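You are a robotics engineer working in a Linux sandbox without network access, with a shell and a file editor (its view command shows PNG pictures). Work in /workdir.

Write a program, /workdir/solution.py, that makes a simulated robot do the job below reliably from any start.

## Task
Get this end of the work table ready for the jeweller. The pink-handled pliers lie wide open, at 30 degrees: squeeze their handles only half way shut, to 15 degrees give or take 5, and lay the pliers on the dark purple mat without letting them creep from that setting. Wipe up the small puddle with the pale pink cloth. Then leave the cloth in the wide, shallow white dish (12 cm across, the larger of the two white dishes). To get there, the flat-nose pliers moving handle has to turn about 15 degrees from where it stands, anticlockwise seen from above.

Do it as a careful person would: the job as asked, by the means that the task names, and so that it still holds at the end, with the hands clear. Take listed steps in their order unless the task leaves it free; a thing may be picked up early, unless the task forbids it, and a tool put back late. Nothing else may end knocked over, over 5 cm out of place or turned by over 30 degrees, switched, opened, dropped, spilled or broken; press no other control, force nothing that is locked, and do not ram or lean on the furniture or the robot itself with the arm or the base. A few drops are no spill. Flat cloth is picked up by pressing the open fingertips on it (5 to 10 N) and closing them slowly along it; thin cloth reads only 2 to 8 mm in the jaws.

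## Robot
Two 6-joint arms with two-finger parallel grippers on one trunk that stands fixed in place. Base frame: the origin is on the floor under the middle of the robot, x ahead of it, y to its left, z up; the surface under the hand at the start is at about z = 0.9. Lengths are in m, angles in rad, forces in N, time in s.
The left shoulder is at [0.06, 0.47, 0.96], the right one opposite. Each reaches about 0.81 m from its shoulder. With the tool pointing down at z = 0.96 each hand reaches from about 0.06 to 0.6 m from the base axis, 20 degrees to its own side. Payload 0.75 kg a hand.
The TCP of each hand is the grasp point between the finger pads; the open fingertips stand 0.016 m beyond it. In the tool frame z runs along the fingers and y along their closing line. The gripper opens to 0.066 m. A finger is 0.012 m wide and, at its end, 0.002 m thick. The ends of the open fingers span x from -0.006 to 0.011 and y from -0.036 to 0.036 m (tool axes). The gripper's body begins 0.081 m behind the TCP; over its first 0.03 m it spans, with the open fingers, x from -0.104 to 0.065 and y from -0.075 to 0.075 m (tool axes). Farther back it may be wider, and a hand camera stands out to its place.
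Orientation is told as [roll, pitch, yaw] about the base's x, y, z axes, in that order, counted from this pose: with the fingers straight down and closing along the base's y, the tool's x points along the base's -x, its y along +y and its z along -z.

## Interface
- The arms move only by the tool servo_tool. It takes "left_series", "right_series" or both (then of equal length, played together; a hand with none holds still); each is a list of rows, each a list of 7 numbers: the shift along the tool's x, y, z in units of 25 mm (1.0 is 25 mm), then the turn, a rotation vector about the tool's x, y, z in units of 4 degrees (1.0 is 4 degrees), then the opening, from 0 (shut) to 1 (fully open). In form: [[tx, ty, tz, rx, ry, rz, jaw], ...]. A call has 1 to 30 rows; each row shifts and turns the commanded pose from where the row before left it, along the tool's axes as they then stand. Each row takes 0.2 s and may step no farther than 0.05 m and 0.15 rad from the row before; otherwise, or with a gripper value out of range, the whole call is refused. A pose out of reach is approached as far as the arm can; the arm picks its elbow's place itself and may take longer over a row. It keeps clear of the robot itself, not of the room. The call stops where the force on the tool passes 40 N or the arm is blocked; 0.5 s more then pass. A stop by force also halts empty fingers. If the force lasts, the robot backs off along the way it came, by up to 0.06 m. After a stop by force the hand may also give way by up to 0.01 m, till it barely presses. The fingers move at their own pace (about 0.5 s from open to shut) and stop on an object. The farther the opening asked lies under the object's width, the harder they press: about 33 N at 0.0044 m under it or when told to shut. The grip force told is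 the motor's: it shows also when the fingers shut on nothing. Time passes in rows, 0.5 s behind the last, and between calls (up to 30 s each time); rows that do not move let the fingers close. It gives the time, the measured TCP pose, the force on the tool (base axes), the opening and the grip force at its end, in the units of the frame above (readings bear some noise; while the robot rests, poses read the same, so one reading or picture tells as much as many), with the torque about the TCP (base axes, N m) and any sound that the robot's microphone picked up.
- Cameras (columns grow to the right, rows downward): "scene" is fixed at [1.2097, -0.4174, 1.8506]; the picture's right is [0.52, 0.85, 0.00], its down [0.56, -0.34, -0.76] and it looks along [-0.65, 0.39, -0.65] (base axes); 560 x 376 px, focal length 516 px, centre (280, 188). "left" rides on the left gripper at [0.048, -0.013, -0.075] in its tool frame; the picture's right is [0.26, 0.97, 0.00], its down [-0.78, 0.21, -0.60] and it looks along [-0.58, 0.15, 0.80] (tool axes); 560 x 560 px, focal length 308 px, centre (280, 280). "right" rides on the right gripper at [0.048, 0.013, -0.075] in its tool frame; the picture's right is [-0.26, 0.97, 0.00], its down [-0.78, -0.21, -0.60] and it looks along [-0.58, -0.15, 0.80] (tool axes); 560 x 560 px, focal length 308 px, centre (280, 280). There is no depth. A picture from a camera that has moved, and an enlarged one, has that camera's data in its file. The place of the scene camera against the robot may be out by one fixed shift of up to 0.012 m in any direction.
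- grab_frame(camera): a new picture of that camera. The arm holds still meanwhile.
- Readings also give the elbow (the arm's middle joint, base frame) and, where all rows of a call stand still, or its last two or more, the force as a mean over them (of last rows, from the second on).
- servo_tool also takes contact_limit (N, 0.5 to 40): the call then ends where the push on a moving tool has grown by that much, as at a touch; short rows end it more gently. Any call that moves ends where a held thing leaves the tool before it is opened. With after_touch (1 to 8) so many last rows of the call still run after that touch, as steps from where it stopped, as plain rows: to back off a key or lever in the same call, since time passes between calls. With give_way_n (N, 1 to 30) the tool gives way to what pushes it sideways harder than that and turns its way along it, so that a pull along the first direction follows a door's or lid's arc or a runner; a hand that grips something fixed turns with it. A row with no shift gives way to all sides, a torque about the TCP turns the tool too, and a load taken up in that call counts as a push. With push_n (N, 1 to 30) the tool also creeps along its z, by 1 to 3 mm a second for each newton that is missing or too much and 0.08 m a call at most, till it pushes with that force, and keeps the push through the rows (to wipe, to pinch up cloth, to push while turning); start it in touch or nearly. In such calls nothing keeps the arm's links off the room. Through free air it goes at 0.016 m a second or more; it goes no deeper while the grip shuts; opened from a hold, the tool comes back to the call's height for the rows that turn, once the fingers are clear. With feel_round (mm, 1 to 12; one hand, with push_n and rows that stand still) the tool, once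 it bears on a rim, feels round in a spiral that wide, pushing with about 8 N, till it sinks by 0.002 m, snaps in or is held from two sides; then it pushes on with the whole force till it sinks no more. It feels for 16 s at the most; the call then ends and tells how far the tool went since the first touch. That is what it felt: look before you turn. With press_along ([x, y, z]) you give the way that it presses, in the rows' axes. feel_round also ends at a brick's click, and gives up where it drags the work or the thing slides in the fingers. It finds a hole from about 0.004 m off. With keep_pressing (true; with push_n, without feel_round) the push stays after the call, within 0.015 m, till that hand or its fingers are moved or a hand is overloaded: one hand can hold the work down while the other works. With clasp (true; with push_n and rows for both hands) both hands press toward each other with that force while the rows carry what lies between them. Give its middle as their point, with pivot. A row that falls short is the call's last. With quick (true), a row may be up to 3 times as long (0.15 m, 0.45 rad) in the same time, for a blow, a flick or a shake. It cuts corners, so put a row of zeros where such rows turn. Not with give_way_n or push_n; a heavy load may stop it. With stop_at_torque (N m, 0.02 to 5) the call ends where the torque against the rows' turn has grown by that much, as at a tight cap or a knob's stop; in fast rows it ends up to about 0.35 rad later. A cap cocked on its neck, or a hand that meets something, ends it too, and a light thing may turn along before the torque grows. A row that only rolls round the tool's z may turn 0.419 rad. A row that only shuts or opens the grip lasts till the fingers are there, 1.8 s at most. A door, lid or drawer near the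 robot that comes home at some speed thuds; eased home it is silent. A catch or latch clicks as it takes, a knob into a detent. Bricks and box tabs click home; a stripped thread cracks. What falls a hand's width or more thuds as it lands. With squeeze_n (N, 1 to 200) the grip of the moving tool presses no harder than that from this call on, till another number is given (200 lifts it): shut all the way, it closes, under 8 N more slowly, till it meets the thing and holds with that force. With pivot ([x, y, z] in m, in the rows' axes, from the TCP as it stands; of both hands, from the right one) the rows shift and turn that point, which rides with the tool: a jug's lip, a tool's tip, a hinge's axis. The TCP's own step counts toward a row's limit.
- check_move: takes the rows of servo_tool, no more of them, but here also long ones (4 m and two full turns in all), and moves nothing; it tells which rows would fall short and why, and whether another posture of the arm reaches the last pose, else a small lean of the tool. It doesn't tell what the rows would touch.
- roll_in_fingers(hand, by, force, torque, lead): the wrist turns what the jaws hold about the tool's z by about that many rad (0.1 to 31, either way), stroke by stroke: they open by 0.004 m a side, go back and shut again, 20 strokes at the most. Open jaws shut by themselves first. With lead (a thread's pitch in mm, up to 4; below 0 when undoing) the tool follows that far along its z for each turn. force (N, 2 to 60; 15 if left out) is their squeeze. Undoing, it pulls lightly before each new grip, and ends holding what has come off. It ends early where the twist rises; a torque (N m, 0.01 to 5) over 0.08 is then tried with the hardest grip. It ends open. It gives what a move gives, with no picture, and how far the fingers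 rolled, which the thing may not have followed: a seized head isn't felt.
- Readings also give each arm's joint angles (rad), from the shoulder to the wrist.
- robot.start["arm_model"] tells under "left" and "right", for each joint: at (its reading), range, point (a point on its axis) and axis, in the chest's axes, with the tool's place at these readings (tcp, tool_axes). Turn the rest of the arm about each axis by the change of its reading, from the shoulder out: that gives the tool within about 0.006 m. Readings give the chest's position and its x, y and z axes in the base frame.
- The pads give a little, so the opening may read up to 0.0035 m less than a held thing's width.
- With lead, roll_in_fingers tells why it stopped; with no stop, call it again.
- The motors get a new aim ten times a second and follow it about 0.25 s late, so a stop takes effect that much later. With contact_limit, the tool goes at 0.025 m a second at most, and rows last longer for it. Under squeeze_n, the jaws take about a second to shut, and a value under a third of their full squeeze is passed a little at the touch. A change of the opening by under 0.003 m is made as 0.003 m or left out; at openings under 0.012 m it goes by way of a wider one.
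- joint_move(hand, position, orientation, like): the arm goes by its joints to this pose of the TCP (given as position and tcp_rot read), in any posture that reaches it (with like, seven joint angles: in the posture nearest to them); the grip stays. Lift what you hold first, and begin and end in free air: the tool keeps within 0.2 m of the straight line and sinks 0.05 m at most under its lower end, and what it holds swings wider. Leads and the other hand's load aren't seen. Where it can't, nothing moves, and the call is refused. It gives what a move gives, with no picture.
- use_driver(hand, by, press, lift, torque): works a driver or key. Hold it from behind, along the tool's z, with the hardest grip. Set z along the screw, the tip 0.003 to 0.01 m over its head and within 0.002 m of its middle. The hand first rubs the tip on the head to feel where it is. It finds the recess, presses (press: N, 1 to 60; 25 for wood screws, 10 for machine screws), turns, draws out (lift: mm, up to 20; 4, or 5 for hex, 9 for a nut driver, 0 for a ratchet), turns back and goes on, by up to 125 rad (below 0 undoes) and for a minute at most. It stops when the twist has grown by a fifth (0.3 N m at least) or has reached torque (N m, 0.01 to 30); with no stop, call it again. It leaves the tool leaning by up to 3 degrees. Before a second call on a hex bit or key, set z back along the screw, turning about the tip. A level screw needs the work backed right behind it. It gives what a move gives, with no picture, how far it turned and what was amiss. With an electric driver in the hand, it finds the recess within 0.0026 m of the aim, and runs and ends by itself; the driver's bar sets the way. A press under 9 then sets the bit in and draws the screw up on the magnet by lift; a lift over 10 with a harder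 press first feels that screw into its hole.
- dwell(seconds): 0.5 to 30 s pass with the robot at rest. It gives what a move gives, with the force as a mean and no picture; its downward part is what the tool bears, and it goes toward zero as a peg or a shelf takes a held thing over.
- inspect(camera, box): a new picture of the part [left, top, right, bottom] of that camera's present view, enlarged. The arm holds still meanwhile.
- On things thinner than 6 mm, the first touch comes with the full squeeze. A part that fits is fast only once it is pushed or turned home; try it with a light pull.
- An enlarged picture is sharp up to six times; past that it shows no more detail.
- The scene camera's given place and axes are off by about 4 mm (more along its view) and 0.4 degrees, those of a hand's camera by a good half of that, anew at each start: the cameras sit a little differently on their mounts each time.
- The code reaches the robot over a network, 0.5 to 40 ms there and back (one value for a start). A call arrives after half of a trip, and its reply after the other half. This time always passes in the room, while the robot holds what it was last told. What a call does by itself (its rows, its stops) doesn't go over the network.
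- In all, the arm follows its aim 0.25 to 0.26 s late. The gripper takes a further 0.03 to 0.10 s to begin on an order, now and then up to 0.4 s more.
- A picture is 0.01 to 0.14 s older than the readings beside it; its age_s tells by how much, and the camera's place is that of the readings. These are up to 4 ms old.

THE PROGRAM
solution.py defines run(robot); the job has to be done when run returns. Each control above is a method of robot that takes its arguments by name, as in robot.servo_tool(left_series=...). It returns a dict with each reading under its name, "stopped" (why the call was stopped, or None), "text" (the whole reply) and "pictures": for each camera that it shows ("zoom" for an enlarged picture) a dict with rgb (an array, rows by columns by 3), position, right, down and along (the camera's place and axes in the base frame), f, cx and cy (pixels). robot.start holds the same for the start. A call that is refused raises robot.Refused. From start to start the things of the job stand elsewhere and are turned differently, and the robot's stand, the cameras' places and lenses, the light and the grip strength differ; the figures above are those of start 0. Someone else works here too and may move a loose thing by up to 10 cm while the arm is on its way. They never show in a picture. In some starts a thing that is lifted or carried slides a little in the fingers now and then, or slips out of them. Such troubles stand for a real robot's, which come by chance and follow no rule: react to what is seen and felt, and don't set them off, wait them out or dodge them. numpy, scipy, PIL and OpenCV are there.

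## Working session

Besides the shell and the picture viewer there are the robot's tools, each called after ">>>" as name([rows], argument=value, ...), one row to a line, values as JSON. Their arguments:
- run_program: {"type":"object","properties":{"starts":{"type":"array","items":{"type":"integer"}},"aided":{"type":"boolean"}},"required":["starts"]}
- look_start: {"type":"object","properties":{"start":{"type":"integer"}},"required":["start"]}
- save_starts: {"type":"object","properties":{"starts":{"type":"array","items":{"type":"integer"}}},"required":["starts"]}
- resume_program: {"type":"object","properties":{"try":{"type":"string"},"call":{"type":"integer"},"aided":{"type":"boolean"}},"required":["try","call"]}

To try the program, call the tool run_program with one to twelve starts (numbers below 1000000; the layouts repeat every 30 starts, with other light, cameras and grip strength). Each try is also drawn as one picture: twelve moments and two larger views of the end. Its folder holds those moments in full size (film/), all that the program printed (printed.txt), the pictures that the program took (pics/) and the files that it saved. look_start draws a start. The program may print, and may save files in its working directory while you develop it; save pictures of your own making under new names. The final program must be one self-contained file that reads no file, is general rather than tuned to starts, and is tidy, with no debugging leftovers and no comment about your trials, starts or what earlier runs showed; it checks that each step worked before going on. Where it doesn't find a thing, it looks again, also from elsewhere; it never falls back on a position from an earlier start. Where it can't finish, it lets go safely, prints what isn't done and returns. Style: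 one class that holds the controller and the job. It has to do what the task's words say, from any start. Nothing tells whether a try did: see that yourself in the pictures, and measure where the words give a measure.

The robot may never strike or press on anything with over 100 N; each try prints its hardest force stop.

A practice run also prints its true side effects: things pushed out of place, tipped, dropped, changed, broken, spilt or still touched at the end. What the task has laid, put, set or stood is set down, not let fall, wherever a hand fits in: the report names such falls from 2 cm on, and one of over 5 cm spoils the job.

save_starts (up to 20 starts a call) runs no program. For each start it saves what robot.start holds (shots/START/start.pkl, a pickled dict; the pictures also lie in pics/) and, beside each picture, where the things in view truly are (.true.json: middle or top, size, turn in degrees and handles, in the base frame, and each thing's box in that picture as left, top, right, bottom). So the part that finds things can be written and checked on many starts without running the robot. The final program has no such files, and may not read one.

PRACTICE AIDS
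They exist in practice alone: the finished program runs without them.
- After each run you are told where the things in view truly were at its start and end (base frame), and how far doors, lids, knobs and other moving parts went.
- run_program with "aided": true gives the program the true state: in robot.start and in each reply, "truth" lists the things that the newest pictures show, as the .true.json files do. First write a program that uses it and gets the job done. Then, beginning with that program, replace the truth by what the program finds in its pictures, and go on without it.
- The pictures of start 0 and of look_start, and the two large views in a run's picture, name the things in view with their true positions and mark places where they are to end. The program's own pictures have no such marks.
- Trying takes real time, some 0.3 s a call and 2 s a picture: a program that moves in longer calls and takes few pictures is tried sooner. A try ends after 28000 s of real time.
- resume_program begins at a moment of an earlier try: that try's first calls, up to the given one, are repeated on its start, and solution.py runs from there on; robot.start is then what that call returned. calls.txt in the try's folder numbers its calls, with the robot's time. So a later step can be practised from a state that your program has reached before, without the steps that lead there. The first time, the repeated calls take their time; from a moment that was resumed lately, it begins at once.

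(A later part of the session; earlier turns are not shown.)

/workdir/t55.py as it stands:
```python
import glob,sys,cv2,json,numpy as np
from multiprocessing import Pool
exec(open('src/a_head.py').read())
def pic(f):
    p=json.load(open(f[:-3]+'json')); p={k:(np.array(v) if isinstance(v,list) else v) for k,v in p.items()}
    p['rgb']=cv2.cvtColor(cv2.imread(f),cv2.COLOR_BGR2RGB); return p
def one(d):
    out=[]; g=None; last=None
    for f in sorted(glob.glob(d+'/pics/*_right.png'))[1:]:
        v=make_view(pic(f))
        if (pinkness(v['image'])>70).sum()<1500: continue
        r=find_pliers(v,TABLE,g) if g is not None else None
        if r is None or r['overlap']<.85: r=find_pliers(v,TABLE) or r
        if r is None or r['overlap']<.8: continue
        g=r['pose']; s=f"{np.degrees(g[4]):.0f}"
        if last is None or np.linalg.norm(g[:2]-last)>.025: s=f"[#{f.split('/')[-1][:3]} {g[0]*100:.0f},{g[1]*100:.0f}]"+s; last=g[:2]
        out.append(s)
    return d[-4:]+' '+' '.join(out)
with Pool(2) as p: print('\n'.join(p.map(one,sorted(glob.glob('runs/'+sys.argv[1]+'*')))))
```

View /workdir/v/a.png

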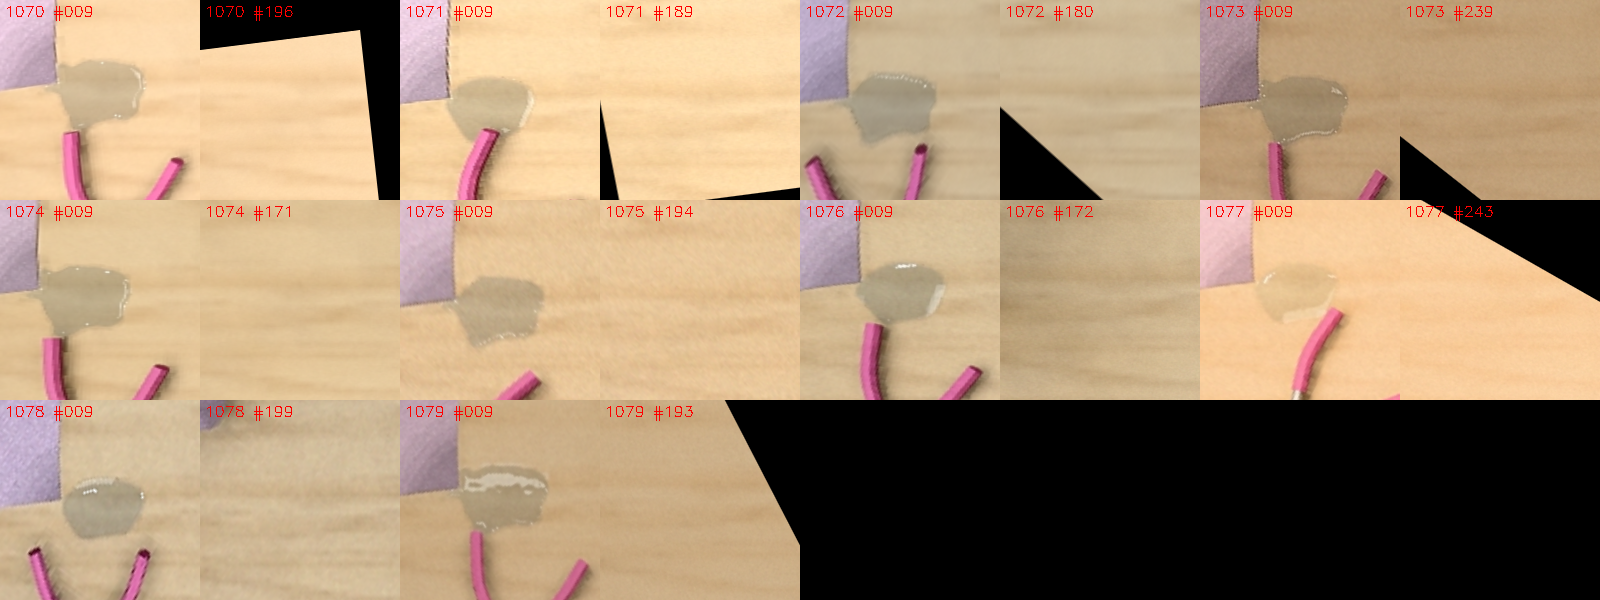

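View /workdir/v/b.png

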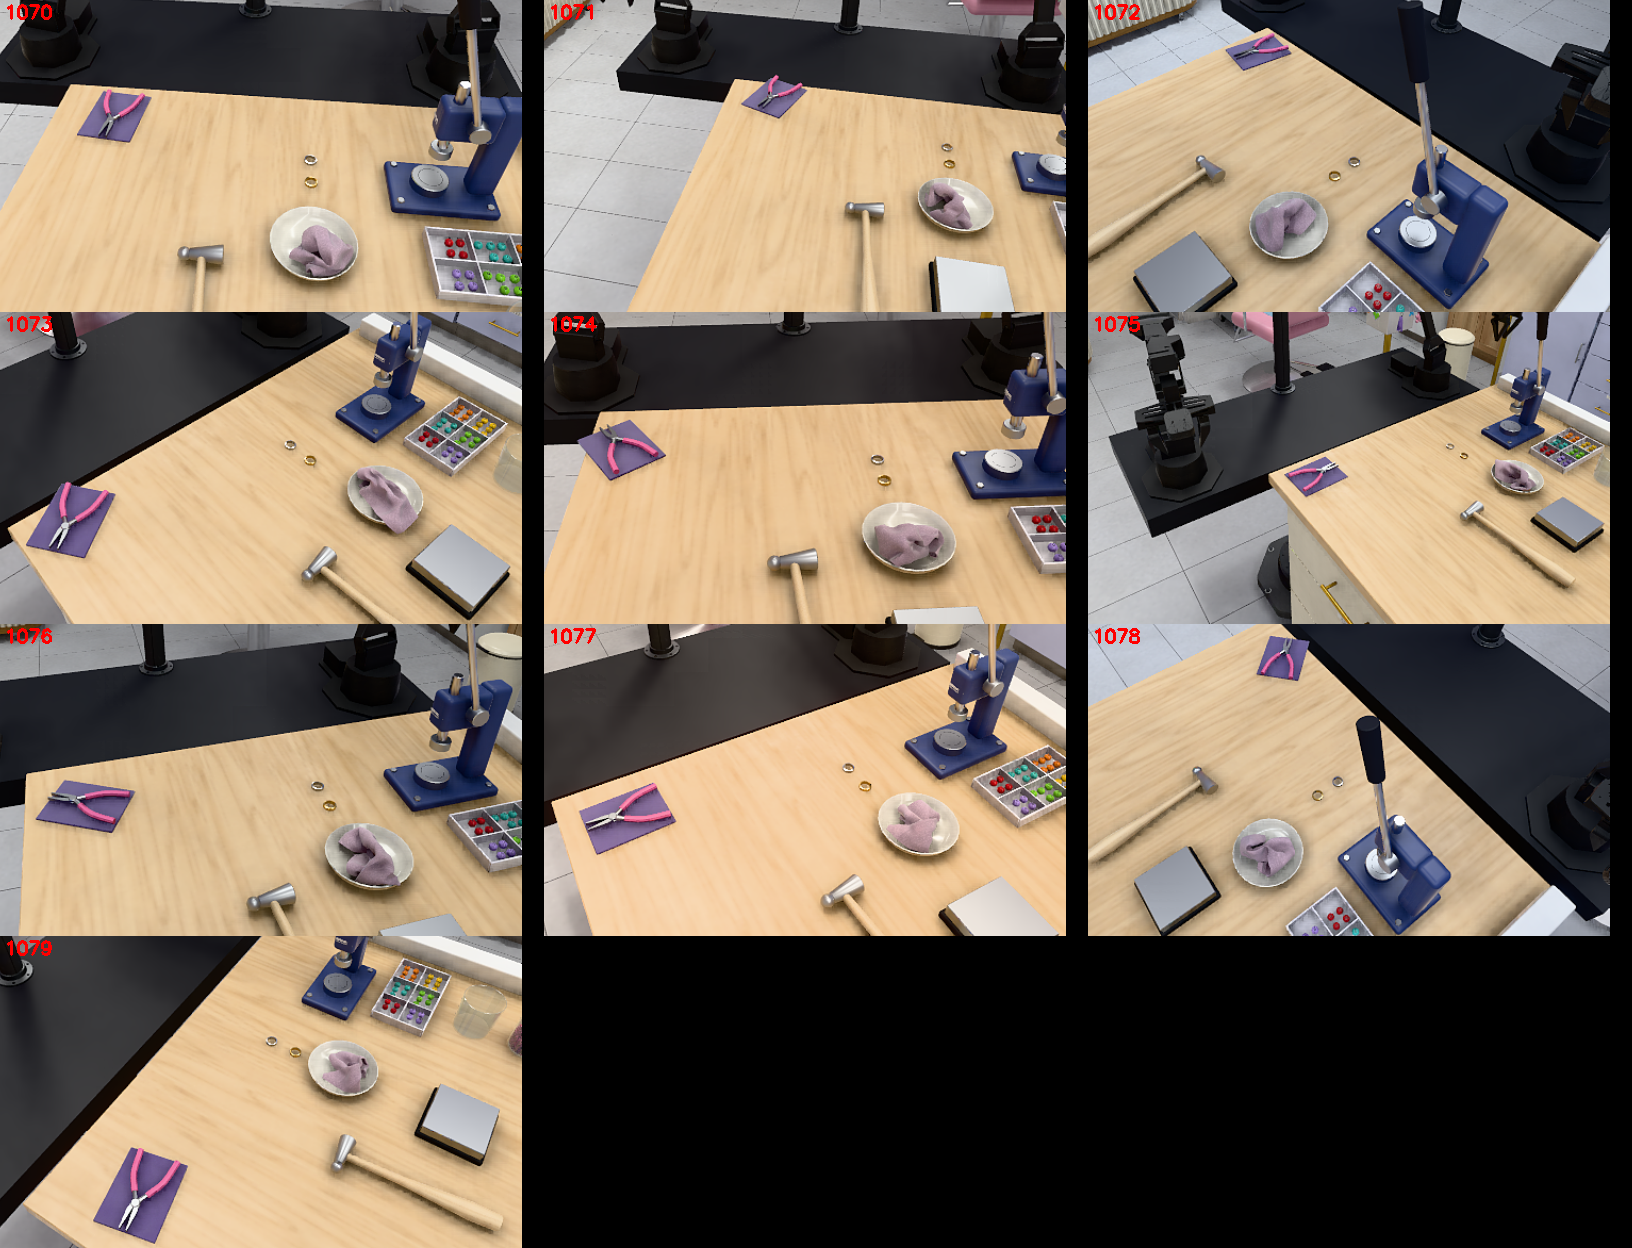

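```bash
cd /workdir && head -c 900 runs/048_start1077/calls.txt; echo; tail -n 110 runs/048_start1077/calls.txt | cut -c1-70 | awk '{printf "%s | ", $0} END{print ""}' | cut -c1-7000; cat src/d_cloth.py | sed -n 1,200p
```

```text
1 2.3 s servo_tool
2 4.6 s servo_tool
3 5.3 s servo_tool
4 6.7 s servo_tool
5 8.4 s servo_tool
6 9.1 s servo_tool
7 9.1 s grab_frame
8 9.2 s inspect
9 9.5 s grab_frame
10 9.7 s grab_frame
11 13.4 s servo_tool
12 17.5 s servo_tool
13 17.5 s grab_frame
14 17.7 s inspect
15 22.4 s servo_tool
16 22.4 s grab_frame
17 24.5 s servo_tool
18 25.2 s servo_tool
19 25.2 s grab_frame
20 27.1 s servo_tool
21 27.9 s servo_tool
22 28.6 s servo_tool
23 29.3 s servo_tool
24 30.8 s servo_tool
25 32.1 s servo_tool
26 32.9 s servo_tool
27 32.9 s grab_frame
28 35.2 s servo_tool
29 35.2 s grab_frame
30 37.4 s servo_tool
31 37.4 s grab_frame
32 39.6 s servo_tool
33 39.6 s grab_frame
34 41.7 s servo_tool
35 41.8 s grab_frame
36 43.5 s servo_tool
37 44.2 s servo_tool
38 44.2 s grab_frame
39 46.2 s servo_tool
40 47.1 s servo_tool
41 47.1 s grab_frame
42 49.3 s servo_tool
43 50.0 s servo_tool
44 50.0 s grab_frame
4
103 130.2 s servo_tool | 104 131.7 s servo_tool | 105 133.0 s servo_tool | 106 139.5 s servo_tool | 107 140.7 s servo_tool | 108 141.6 s servo_tool | 109 142.5 s servo_tool | 110 142.5 s grab_frame | 111 142.6 s inspect | 112 145.0 s inspect | 113 145.0 s grab_frame | 114 148.5 s servo_tool | 115 148.5 s inspect | 116 148.5 s grab_frame | 117 148.8 s grab_frame | 118 148.9 s grab_frame | 119 149.7 s servo_tool | 120 151.7 s servo_tool | 121 151.7 s grab_frame | 122 151.8 s inspect | 123 154.6 s servo_tool | 124 156.2 s servo_tool | 125 156.2 s grab_frame | 126 156.2 s inspect | 127 159.4 s servo_tool | 128 162.2 s servo_tool | 129 165.1 s servo_tool | 130 165.1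 s grab_frame | 131 165.2 s inspect | 132 168.9 s servo_tool | 133 170.5 s servo_tool | 134 170.5 s grab_frame | 135 170.6 s inspect | 136 173.7 s servo_tool | 137 175.7 s servo_tool | 138 178.0 s servo_tool | 139 178.0 s grab_frame | 140 178.1 s inspect | 141 180.8 s servo_tool | 142 182.3 s servo_tool | 143 182.3 s grab_frame | 144 182.4 s inspect | 145 185.3 s servo_tool | 146 188.3 s servo_tool | 147 191.8 s servo_tool | 148 191.8 s grab_frame | 149 191.9 s inspect | 150 194.1 s grab_frame | 151 194.5 s grab_frame | 152 195.4 s servo_tool | 153 198.9 s servo_tool | 154 202.2 s servo_tool | 155 202.3 s grab_frame | 156 202.3 s inspect | 157 206.7 s servo_tool | 158 206.7 s grab_frame | 159 211.4 s servo_tool | 160 212.9 s servo_tool | 161 214.2 s servo_tool | 162 220.5 s servo_tool | 163 222.8 s servo_tool | 164 224.2 s servo_tool | 165 226.9 s servo_tool | 166 228.7 s servo_tool | 167 235.0 s servo_tool | 168 241.3 s servo_tool | 169 247.7 s servo_tool | 170 253.2 s servo_tool | 171 258.7 s servo_tool | 172 261.5 s servo_tool | 173 263.6 s servo_tool | 174 266.6 s servo_tool | 175 268.5 s servo_tool | 176 269.8 s servo_tool | 177 271.3 s servo_tool | 178 274.9 s servo_tool | 179 274.9 s inspect | 180 274.9 s inspect | 181 275.1 s grab_frame | 182 275.2 s inspect | 183 275.4 s grab_frame | 184 276.2 s servo_tool | 185 279.4 s servo_tool | 186 279.4 s grab_frame | 187 279.4 s inspect | 188 282.8 s servo_tool | 189 283.9 s servo_tool | 190 283.9 s grab_frame | 191 283.9 s inspect | 192 287.6 s servo_tool | 193 287.6 s grab_frame | 194 288.6 s servo_tool | 195 295.2 s servo_tool | 196 296.6 s servo_tool | 197 297.9 s servo_tool | 198 303.0 s servo_tool | 199 305.3 s servo_tool | 200 308.7 s servo_tool | 201 309.4 s servo_tool | 202 309.4 s inspect | 203 312.9 s servo_tool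 | 204 313.6 s servo_tool | 205 314.5 s servo_tool | 206 317.4 s servo_tool | 207 318.7 s servo_tool | 208 320.3 s servo_tool | 209 324.9 s servo_tool | 210 324.9 s inspect | 211 325.3 s inspect | 212 325.7 s inspect | 

    # ---- the cloth

    def holder(self):
        return next((hand for hand in HANDS if not self.holds_nothing(hand)), None)

    def whole_cloth(self, view, near=None):
        """The cloth in a view that shows most of its edge, on whatever it lies; or None."""
        area = np.array([self.area[0] + MARGIN, REACH[0] + 0.08, self.area[2] + MARGIN, REACH[1] + 0.08])
        if near is not None:
            area = np.clip(around(near, 0.19), area[[0, 0, 2, 2]], area[[1, 1, 3, 3]])
        view = dict(view, area=area)
        cloth = find_cloth(view)
        if cloth is not None and self.dish is not None and np.linalg.norm(cloth['middle'] - self.dish) < DISH_RADIUS:
            cloth = find_cloth(view, self.dish[2])
        self.log('   cloth', cloth and (cloth['middle'] * 1000, round(cloth['shown'], 2), round(cloth['height'] * 1000)), TC(self))
        return cloth if cloth is not None and cloth['shown'] > 0.6 else None

    def upright_over(self, hand, spot):
        """The cost and the tool axes for taking up or putting down the cloth at a spot."""
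        return self.stance(hand, [spot + 0.01 * UP, spot + HANG * UP], most=60)

    def pinch_cloth(self, hand):
        """Press the open fingertips on the middle of the cloth, shut them slowly and lift it."""
        self.rise(hand, 0.08)
        self.set_jaw(hand, OPENING)
        for distance in (0.16, 0.22, 0.19):
            spot = self.cloth['middle']
            self.travel(hand, *self.viewpoint(hand, spot, distance))
            self.cloth = self.whole_cloth(self.look(hand), spot) or self.whole_cloth(self.map[-1], spot) or self.cloth
            if hand in self.located and np.linalg.norm(self.cloth['middle'] - spot) < 0.04:
                break
        spot = self.cloth['middle']
        axes = self.upright_over(hand, spot)[1]
        if axes is None:
            return
        hover = spot + (0.025 + self.cloth['height']) * UP - TIP * axes[:, 2]
        self.travel(hand, hover, axes, step=0.02)
        self.settle(hand, hover, axes, 0.004)
        overlap = cloth_overlap(self.hand_view(hand), self.cloth)
        self.log('   overlap', round(overlap, 2), TC(self))
        show(self, hand, 'hover')
        if overlap < 0.6:
            self.rise(hand, 0.1)
            return
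        heaped = self.cloth['height'] > 0.02
        self.fold = 0.0 if heaped else FOLD
        if heaped:
            self.set_jaw(hand, 0.046)
        self.touch_down(hand, spot[2])
        self.play(hand, [self.command[hand]] * 4, **self.pushing(hand, 7))
        self.set_jaw(hand, 0.0, rows=12, **self.pushing(hand, 7))
        show(self, hand, 'pinched')
        self.rise(hand, HANG + TIP)
        show(self, hand, 'lifted')

    def hanging_point(self, spot, height, axes):
        """Where the TCP is when the cloth hangs over a spot from fingertips at this height."""
        return spot + height * UP - TIP * axes[:, 2] + self.fold * heading(swing_and_yaw(axes)[1])

    def hang_over(self, hand, spot):
        """Bring the hanging cloth over a spot."""
        axes = self.upright_over(hand, spot)[1]
        if axes is None:
            raise RuntimeError(f'the {hand} hand cannot reach {np.round(spot[:2], 2)}')
        position = self.hanging_point(spot, HANG, axes)
        if not self.travel(hand, position, axes, step=0.025):
            self.settle(hand, position, axes, 0.004)

    def put_cloth_down(self, hand, spot):
        """Lower the hanging cloth till it lies in a heap, let it go and draw the hand back."""
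        above, axes = self.pose(hand)
        position = self.hanging_point(spot, 0.034, axes)
        self.go(hand, position, axes, step=0.008)
        self.settle(hand, position, axes, 0.004)
        show(self, hand, 'lowered')
        self.set_jaw(hand, 0.04, rows=6)
        self.nudge(hand, -0.03 * axes[:, 2], step=0.008)
        self.go(hand, above, axes, step=0.015)
        self.cloth = dict(self.cloth, middle=spot)
        self.park(hand)

    def put_cloth_aside(self):
        """Free the hand that holds the cloth, if one does."""
        if self.holder():
            self.hang_over(self.holder(), self.room)
        if self.holder():
            self.put_cloth_down(self.holder(), self.room)

    def take_cloth(self, hand):
        """Get the cloth into this hand, by way of the other hand and the table if need be."""
        for _ in range(8):
            if self.holder() == hand:
                return
            self.put_cloth_aside()
            self.cloth = self.seek('cloth', self.whole_cloth, self.cloth and self.cloth['middle'])
            spot = self.cloth['middle']
            bearable = 1.1 if np.linalg.norm(spot - self.room) > 0.04 else np.inf
            self.pinch_cloth(hand if self.upright_over(hand, spot)[0] < bearable else self.nearer_hand(spot))
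        raise RuntimeError('the cloth cannot be picked up')

    def wiping_stance(self, hand, wet):
        return self.stance(hand, [wet.mean(0) + 0.026 * heading(k * np.pi / 2) for k in range(4)], most=48)

    def wipe(self, hand, wet):
        """Set the cloth down beside the wet place, slide it in and rub in circles: outward, then back the other way."""
        middle, axes = wet.mean(0), self.wiping_stance(hand, wet)[1]
        if axes is None:
            raise RuntimeError('the puddle is out of reach')
        side = bearing(self.cloth['middle'] - middle)
        start = middle + 0.075 * heading(side)
        self.travel(hand, start + HANG * UP - TIP * axes[:, 2], axes, step=0.02)
        if self.holder() and not self.go(hand, start + 0.02 * UP - TIP * axes[:, 2], axes, step=0.01):
            self.touch_down(hand, TABLE)
            if self.pose(hand)[0][2] < TABLE - 0.005:
                raise RuntimeError('there is no table under the cloth')
            show(self, hand, 'wipe start')
            tip = TIP * axes[:, 2]
            for way, radii in ((1, (0.018, 0.03, 0.042)), (-1, (0.036, 0.02))):
                circles = [middle + r * heading(side + np.pi + way * k * np.pi / 4) for r in radii for k in range(8)]
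                circles = [self.within_reach(hand, point - tip, axes) + tip for point in circles]
                if not self.slide(hand, circles, 4) or not self.holder():
                    break
                show(self, hand, 'wipe end')
        self.rise(hand, HANG + TIP)
        self.cloth = dict(self.cloth, middle=start)

    def drops(self, view):
        return find_drops(view, self.puddle.mean(0))

    def dry_table(self):
        """Wipe up the puddle, and again what a look shows to be left of it."""
        self.survey_again()
        wet = self.puddle
        for wipes in range(1, 5):
            costs = {hand: self.wiping_stance(hand, wet)[0] for hand in HANDS}
            stower = self.nearer_hand(self.dish)
            hand = stower if costs[stower] < 0.7 else min(HANDS, key=costs.get)
            self.log('wipe costs', costs)
            self.take_cloth(hand)
            self.wipe(hand, wet)
            wet = None
            if self.holder() == stower:
                self.hang_over(stower, self.room)
                wet = self.drops(self.scene_view(self.puddle.mean(0), 0.17))
            if wet is None:
                self.put_cloth_aside()
                wet = self.seek('place of the puddle', self.drops, self.puddle.mean(0))
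            self.log('DROPS', len(wet) * 0.04, wet.mean(0) * 1000 if len(wet) else '')
            if len(wet) < DROPS * wipes:
                return
        raise RuntimeError('the table is still wet')

    def near_dish(self, view):
        dish = find_dish(view, self.dish)
        self.log('   dish', None if dish is None else dish * 1000, TD(self))
        return dish

    def hang_over_dish(self, hand):
        """Bring the cloth over the dish, following that if it has been moved; tells whether it hangs there."""
        for _ in range(4):
            self.hang_over(hand, self.dish)
            aimed, seen = self.dish, self.near_dish(self.scene_view(self.dish, 0.19))
            if seen is None:
                self.hang_over(hand, self.room)
                seen = self.near_dish(self.scene_view(aimed, 0.19))
                if seen is None:
                    return False
                self.hang_over(hand, seen)
            self.dish = seen
            if np.linalg.norm(seen - aimed) < 0.012 or not self.holder():
                break
        return self.holder() == hand

    def stow_cloth(self):
        """Lay the cloth in the dish, till a look with the hands clear shows it there."""
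        for _ in range(5):
            hand = self.nearer_hand(self.dish)
            self.take_cloth(hand)
            laid = self.hang_over_dish(hand)
            if laid:
                self.put_cloth_down(hand, self.dish)
            self.put_cloth_aside()
            if self.cloth_stowed() and laid:
                return
        raise RuntimeError('the cloth does not lie well in the dish')

    def cloth_stowed(self):
        def judge(view):
            dish = self.near_dish(view)
            return None if dish is None else (dish, cloth_in_dish(view, dish))

        self.dish, inside = self.seek('dish', judge, self.dish)
        self.log('STOWED', inside, TC(self))
        return inside
```

View /workdir/runs/048_start1077/film.png

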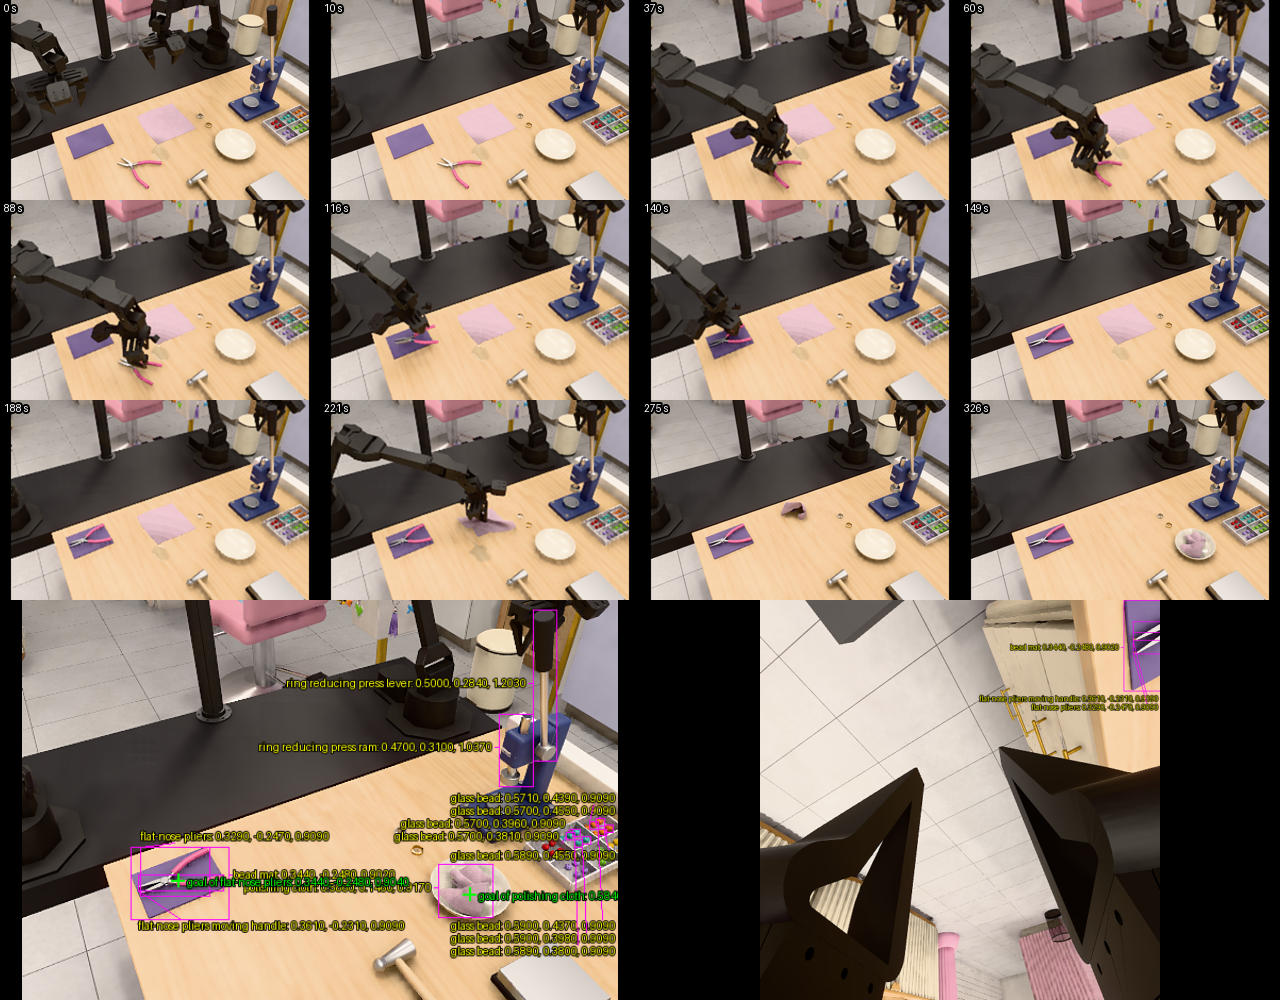

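```bash
cd /workdir && timeout 400 python3 t55.py 046; cmp solution.py solution_046.py && echo same; grep -n -E "^(import|from|class|def run)" solution.py; grep -n -i -E "truth|pickle|imwrite|\bopen\(|self\.log|ckpt|traceback" solution.py; grep -n "#" solution.py | cut -c1-150
```

```text
1053 [#020 51,-16]30 31 31 31 31 32 31 31 31 31 31 30 28 25 22 21 18 18 16 14 14 14 14 14 [#138 35,-29]14 14
rt58 [#015 49,-18]29 29 29 29 29 29 28 27 27 26 25 25 21 19 16 11 11 11 11 10 11 11 11 11 12 14 15 15 15 15 [#225 30,-23]17 17
same
6:import heapq
8:import cv2
9:import numpy as np
10:from scipy import ndimage
11:from scipy.spatial.transform import Rotation
629:class Job:
1542:def run(robot):
14:AREA = (0.2, 0.86, -0.56, 0.6)          # the part of the table plane that is searched: x and y limits
15:MARGIN = 0.04                           # how far beyond the table's edge it reaches
16:MIDDLE = np.array([0.47, 0.0, TABLE])   # the middle of what the hands reach
17:REACH = (0.7, 0.36)                     # no hand can work on the table beyond this x or y
19:WOOD = np.array([215.0, 185.0, 140.0], np.float32)   # every picture is balanced to this wood colour
21:# The robot.
25:JAW_STEP = 0.0031                       # the least change of the opening that the fingers follow
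26:TIP = 0.016                             # fingertips beyond the TCP
27:PAD = np.array([0.002, 0.0, 0.011])     # middle of the part of the pads that meets a grip lying on the table
28:PAD_EDGE = np.array([0.008, 0.0, 0.012])   # its edge on the camera's side
29:STRETCH = 0.59                          # shoulder to wrist, at most
30:# Balls (x, y, z, radius) that hold the gripper, in the tool's frame.
35:# The pliers: the middle line of one grip when they are shut, from the pivot toward the grip's end.
38:# The middle of a grip's bend (x, y), and the bearing at which it lies between the pads.
42:LEEWAY = np.radians(3.2)                # of the five degrees allowed, what may be used up as seen by a camera
43:CARRY = 0.033                           # how high over the table they are carried
47:HANG = 0.125                            # height of the fingertips at which the pinched cloth hangs clear of the dish
48:FOLD = 0.013                            # how far toward the arm the middle of a cloth hangs that was pinched up flat
49:WET = 0.028                             # the least wetness, as measured below, of a wet place
50:DROPS = 10                              # so many wet points, 2 mm apart, are no more than a drop or two
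53:# The ring press, from the foot of its ram: its blue boxes (base, column, head) and rods of balls that hold all of it.
241:        # A bright picture cuts off the red. That of wood and cloth is then reckoned from the green,
242:        # that of the grips from the blue.
299:        # Seen from the jaws' side, the steel shanks hide the near ends of the grips.
358:            # How a seen point slides on the table as the camera turns and shifts.
481:        # The less table it covers, the higher it is heaped.
637:        self.error = {hand: (np.eye(3), np.zeros(3)) for hand in HANDS}     # true pose against the reading
654:    # ---- readings and motion
788:    # ---- planning
945:    # ---- pictures
1037:    # ---- the pliers
1158:        # Fingertips that bear on the table drag the soft arm aside as they close.
1233:        # A grip that lies off its place has turned the handle with it; each new try is judged less strictly.
1297:    # ---- the cloth
1480:    # ---- the job
```

View /workdir/runs/046_start58/film.png

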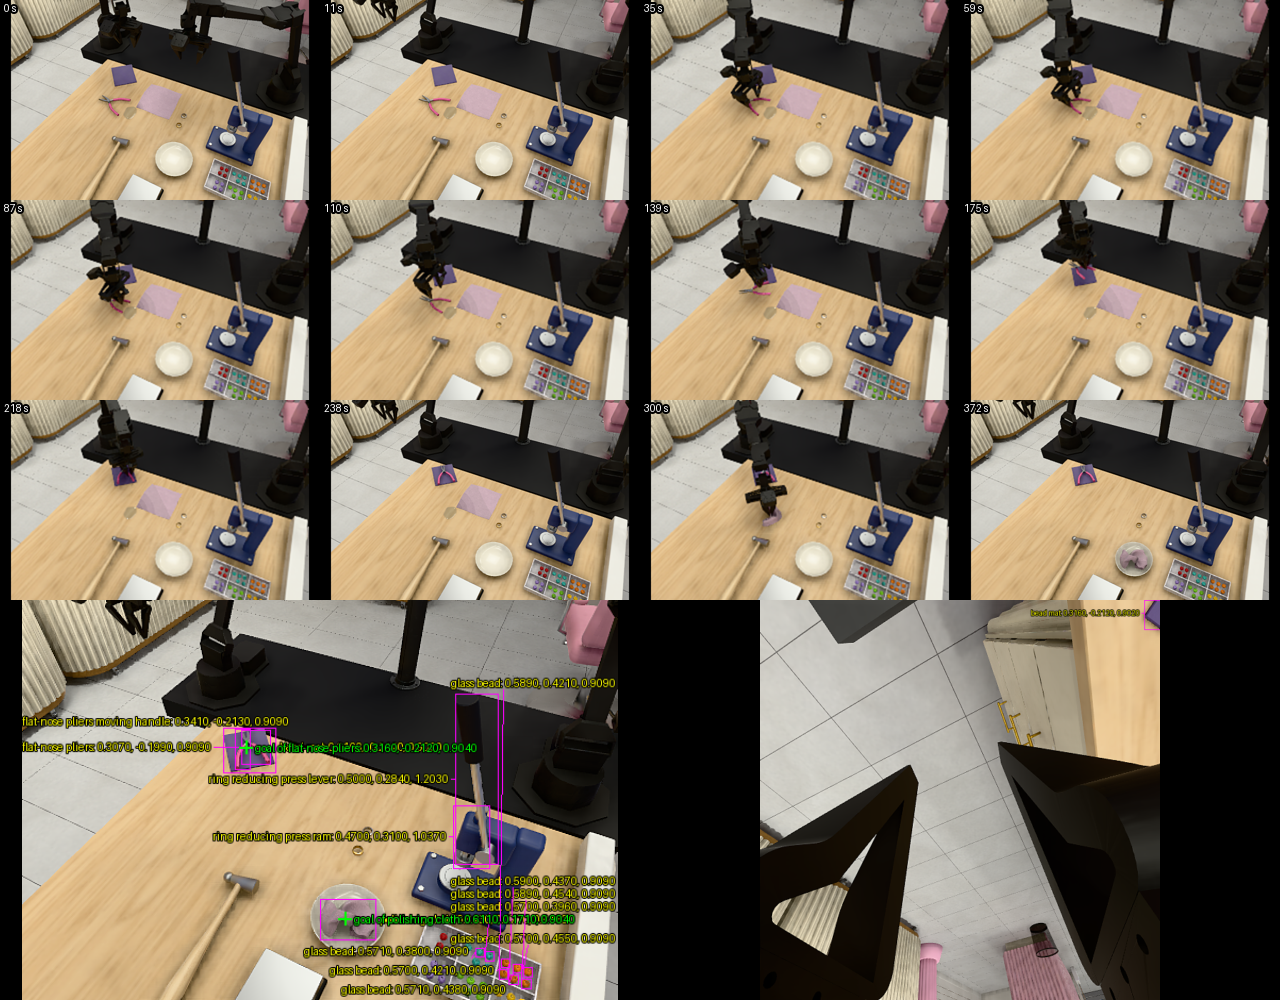

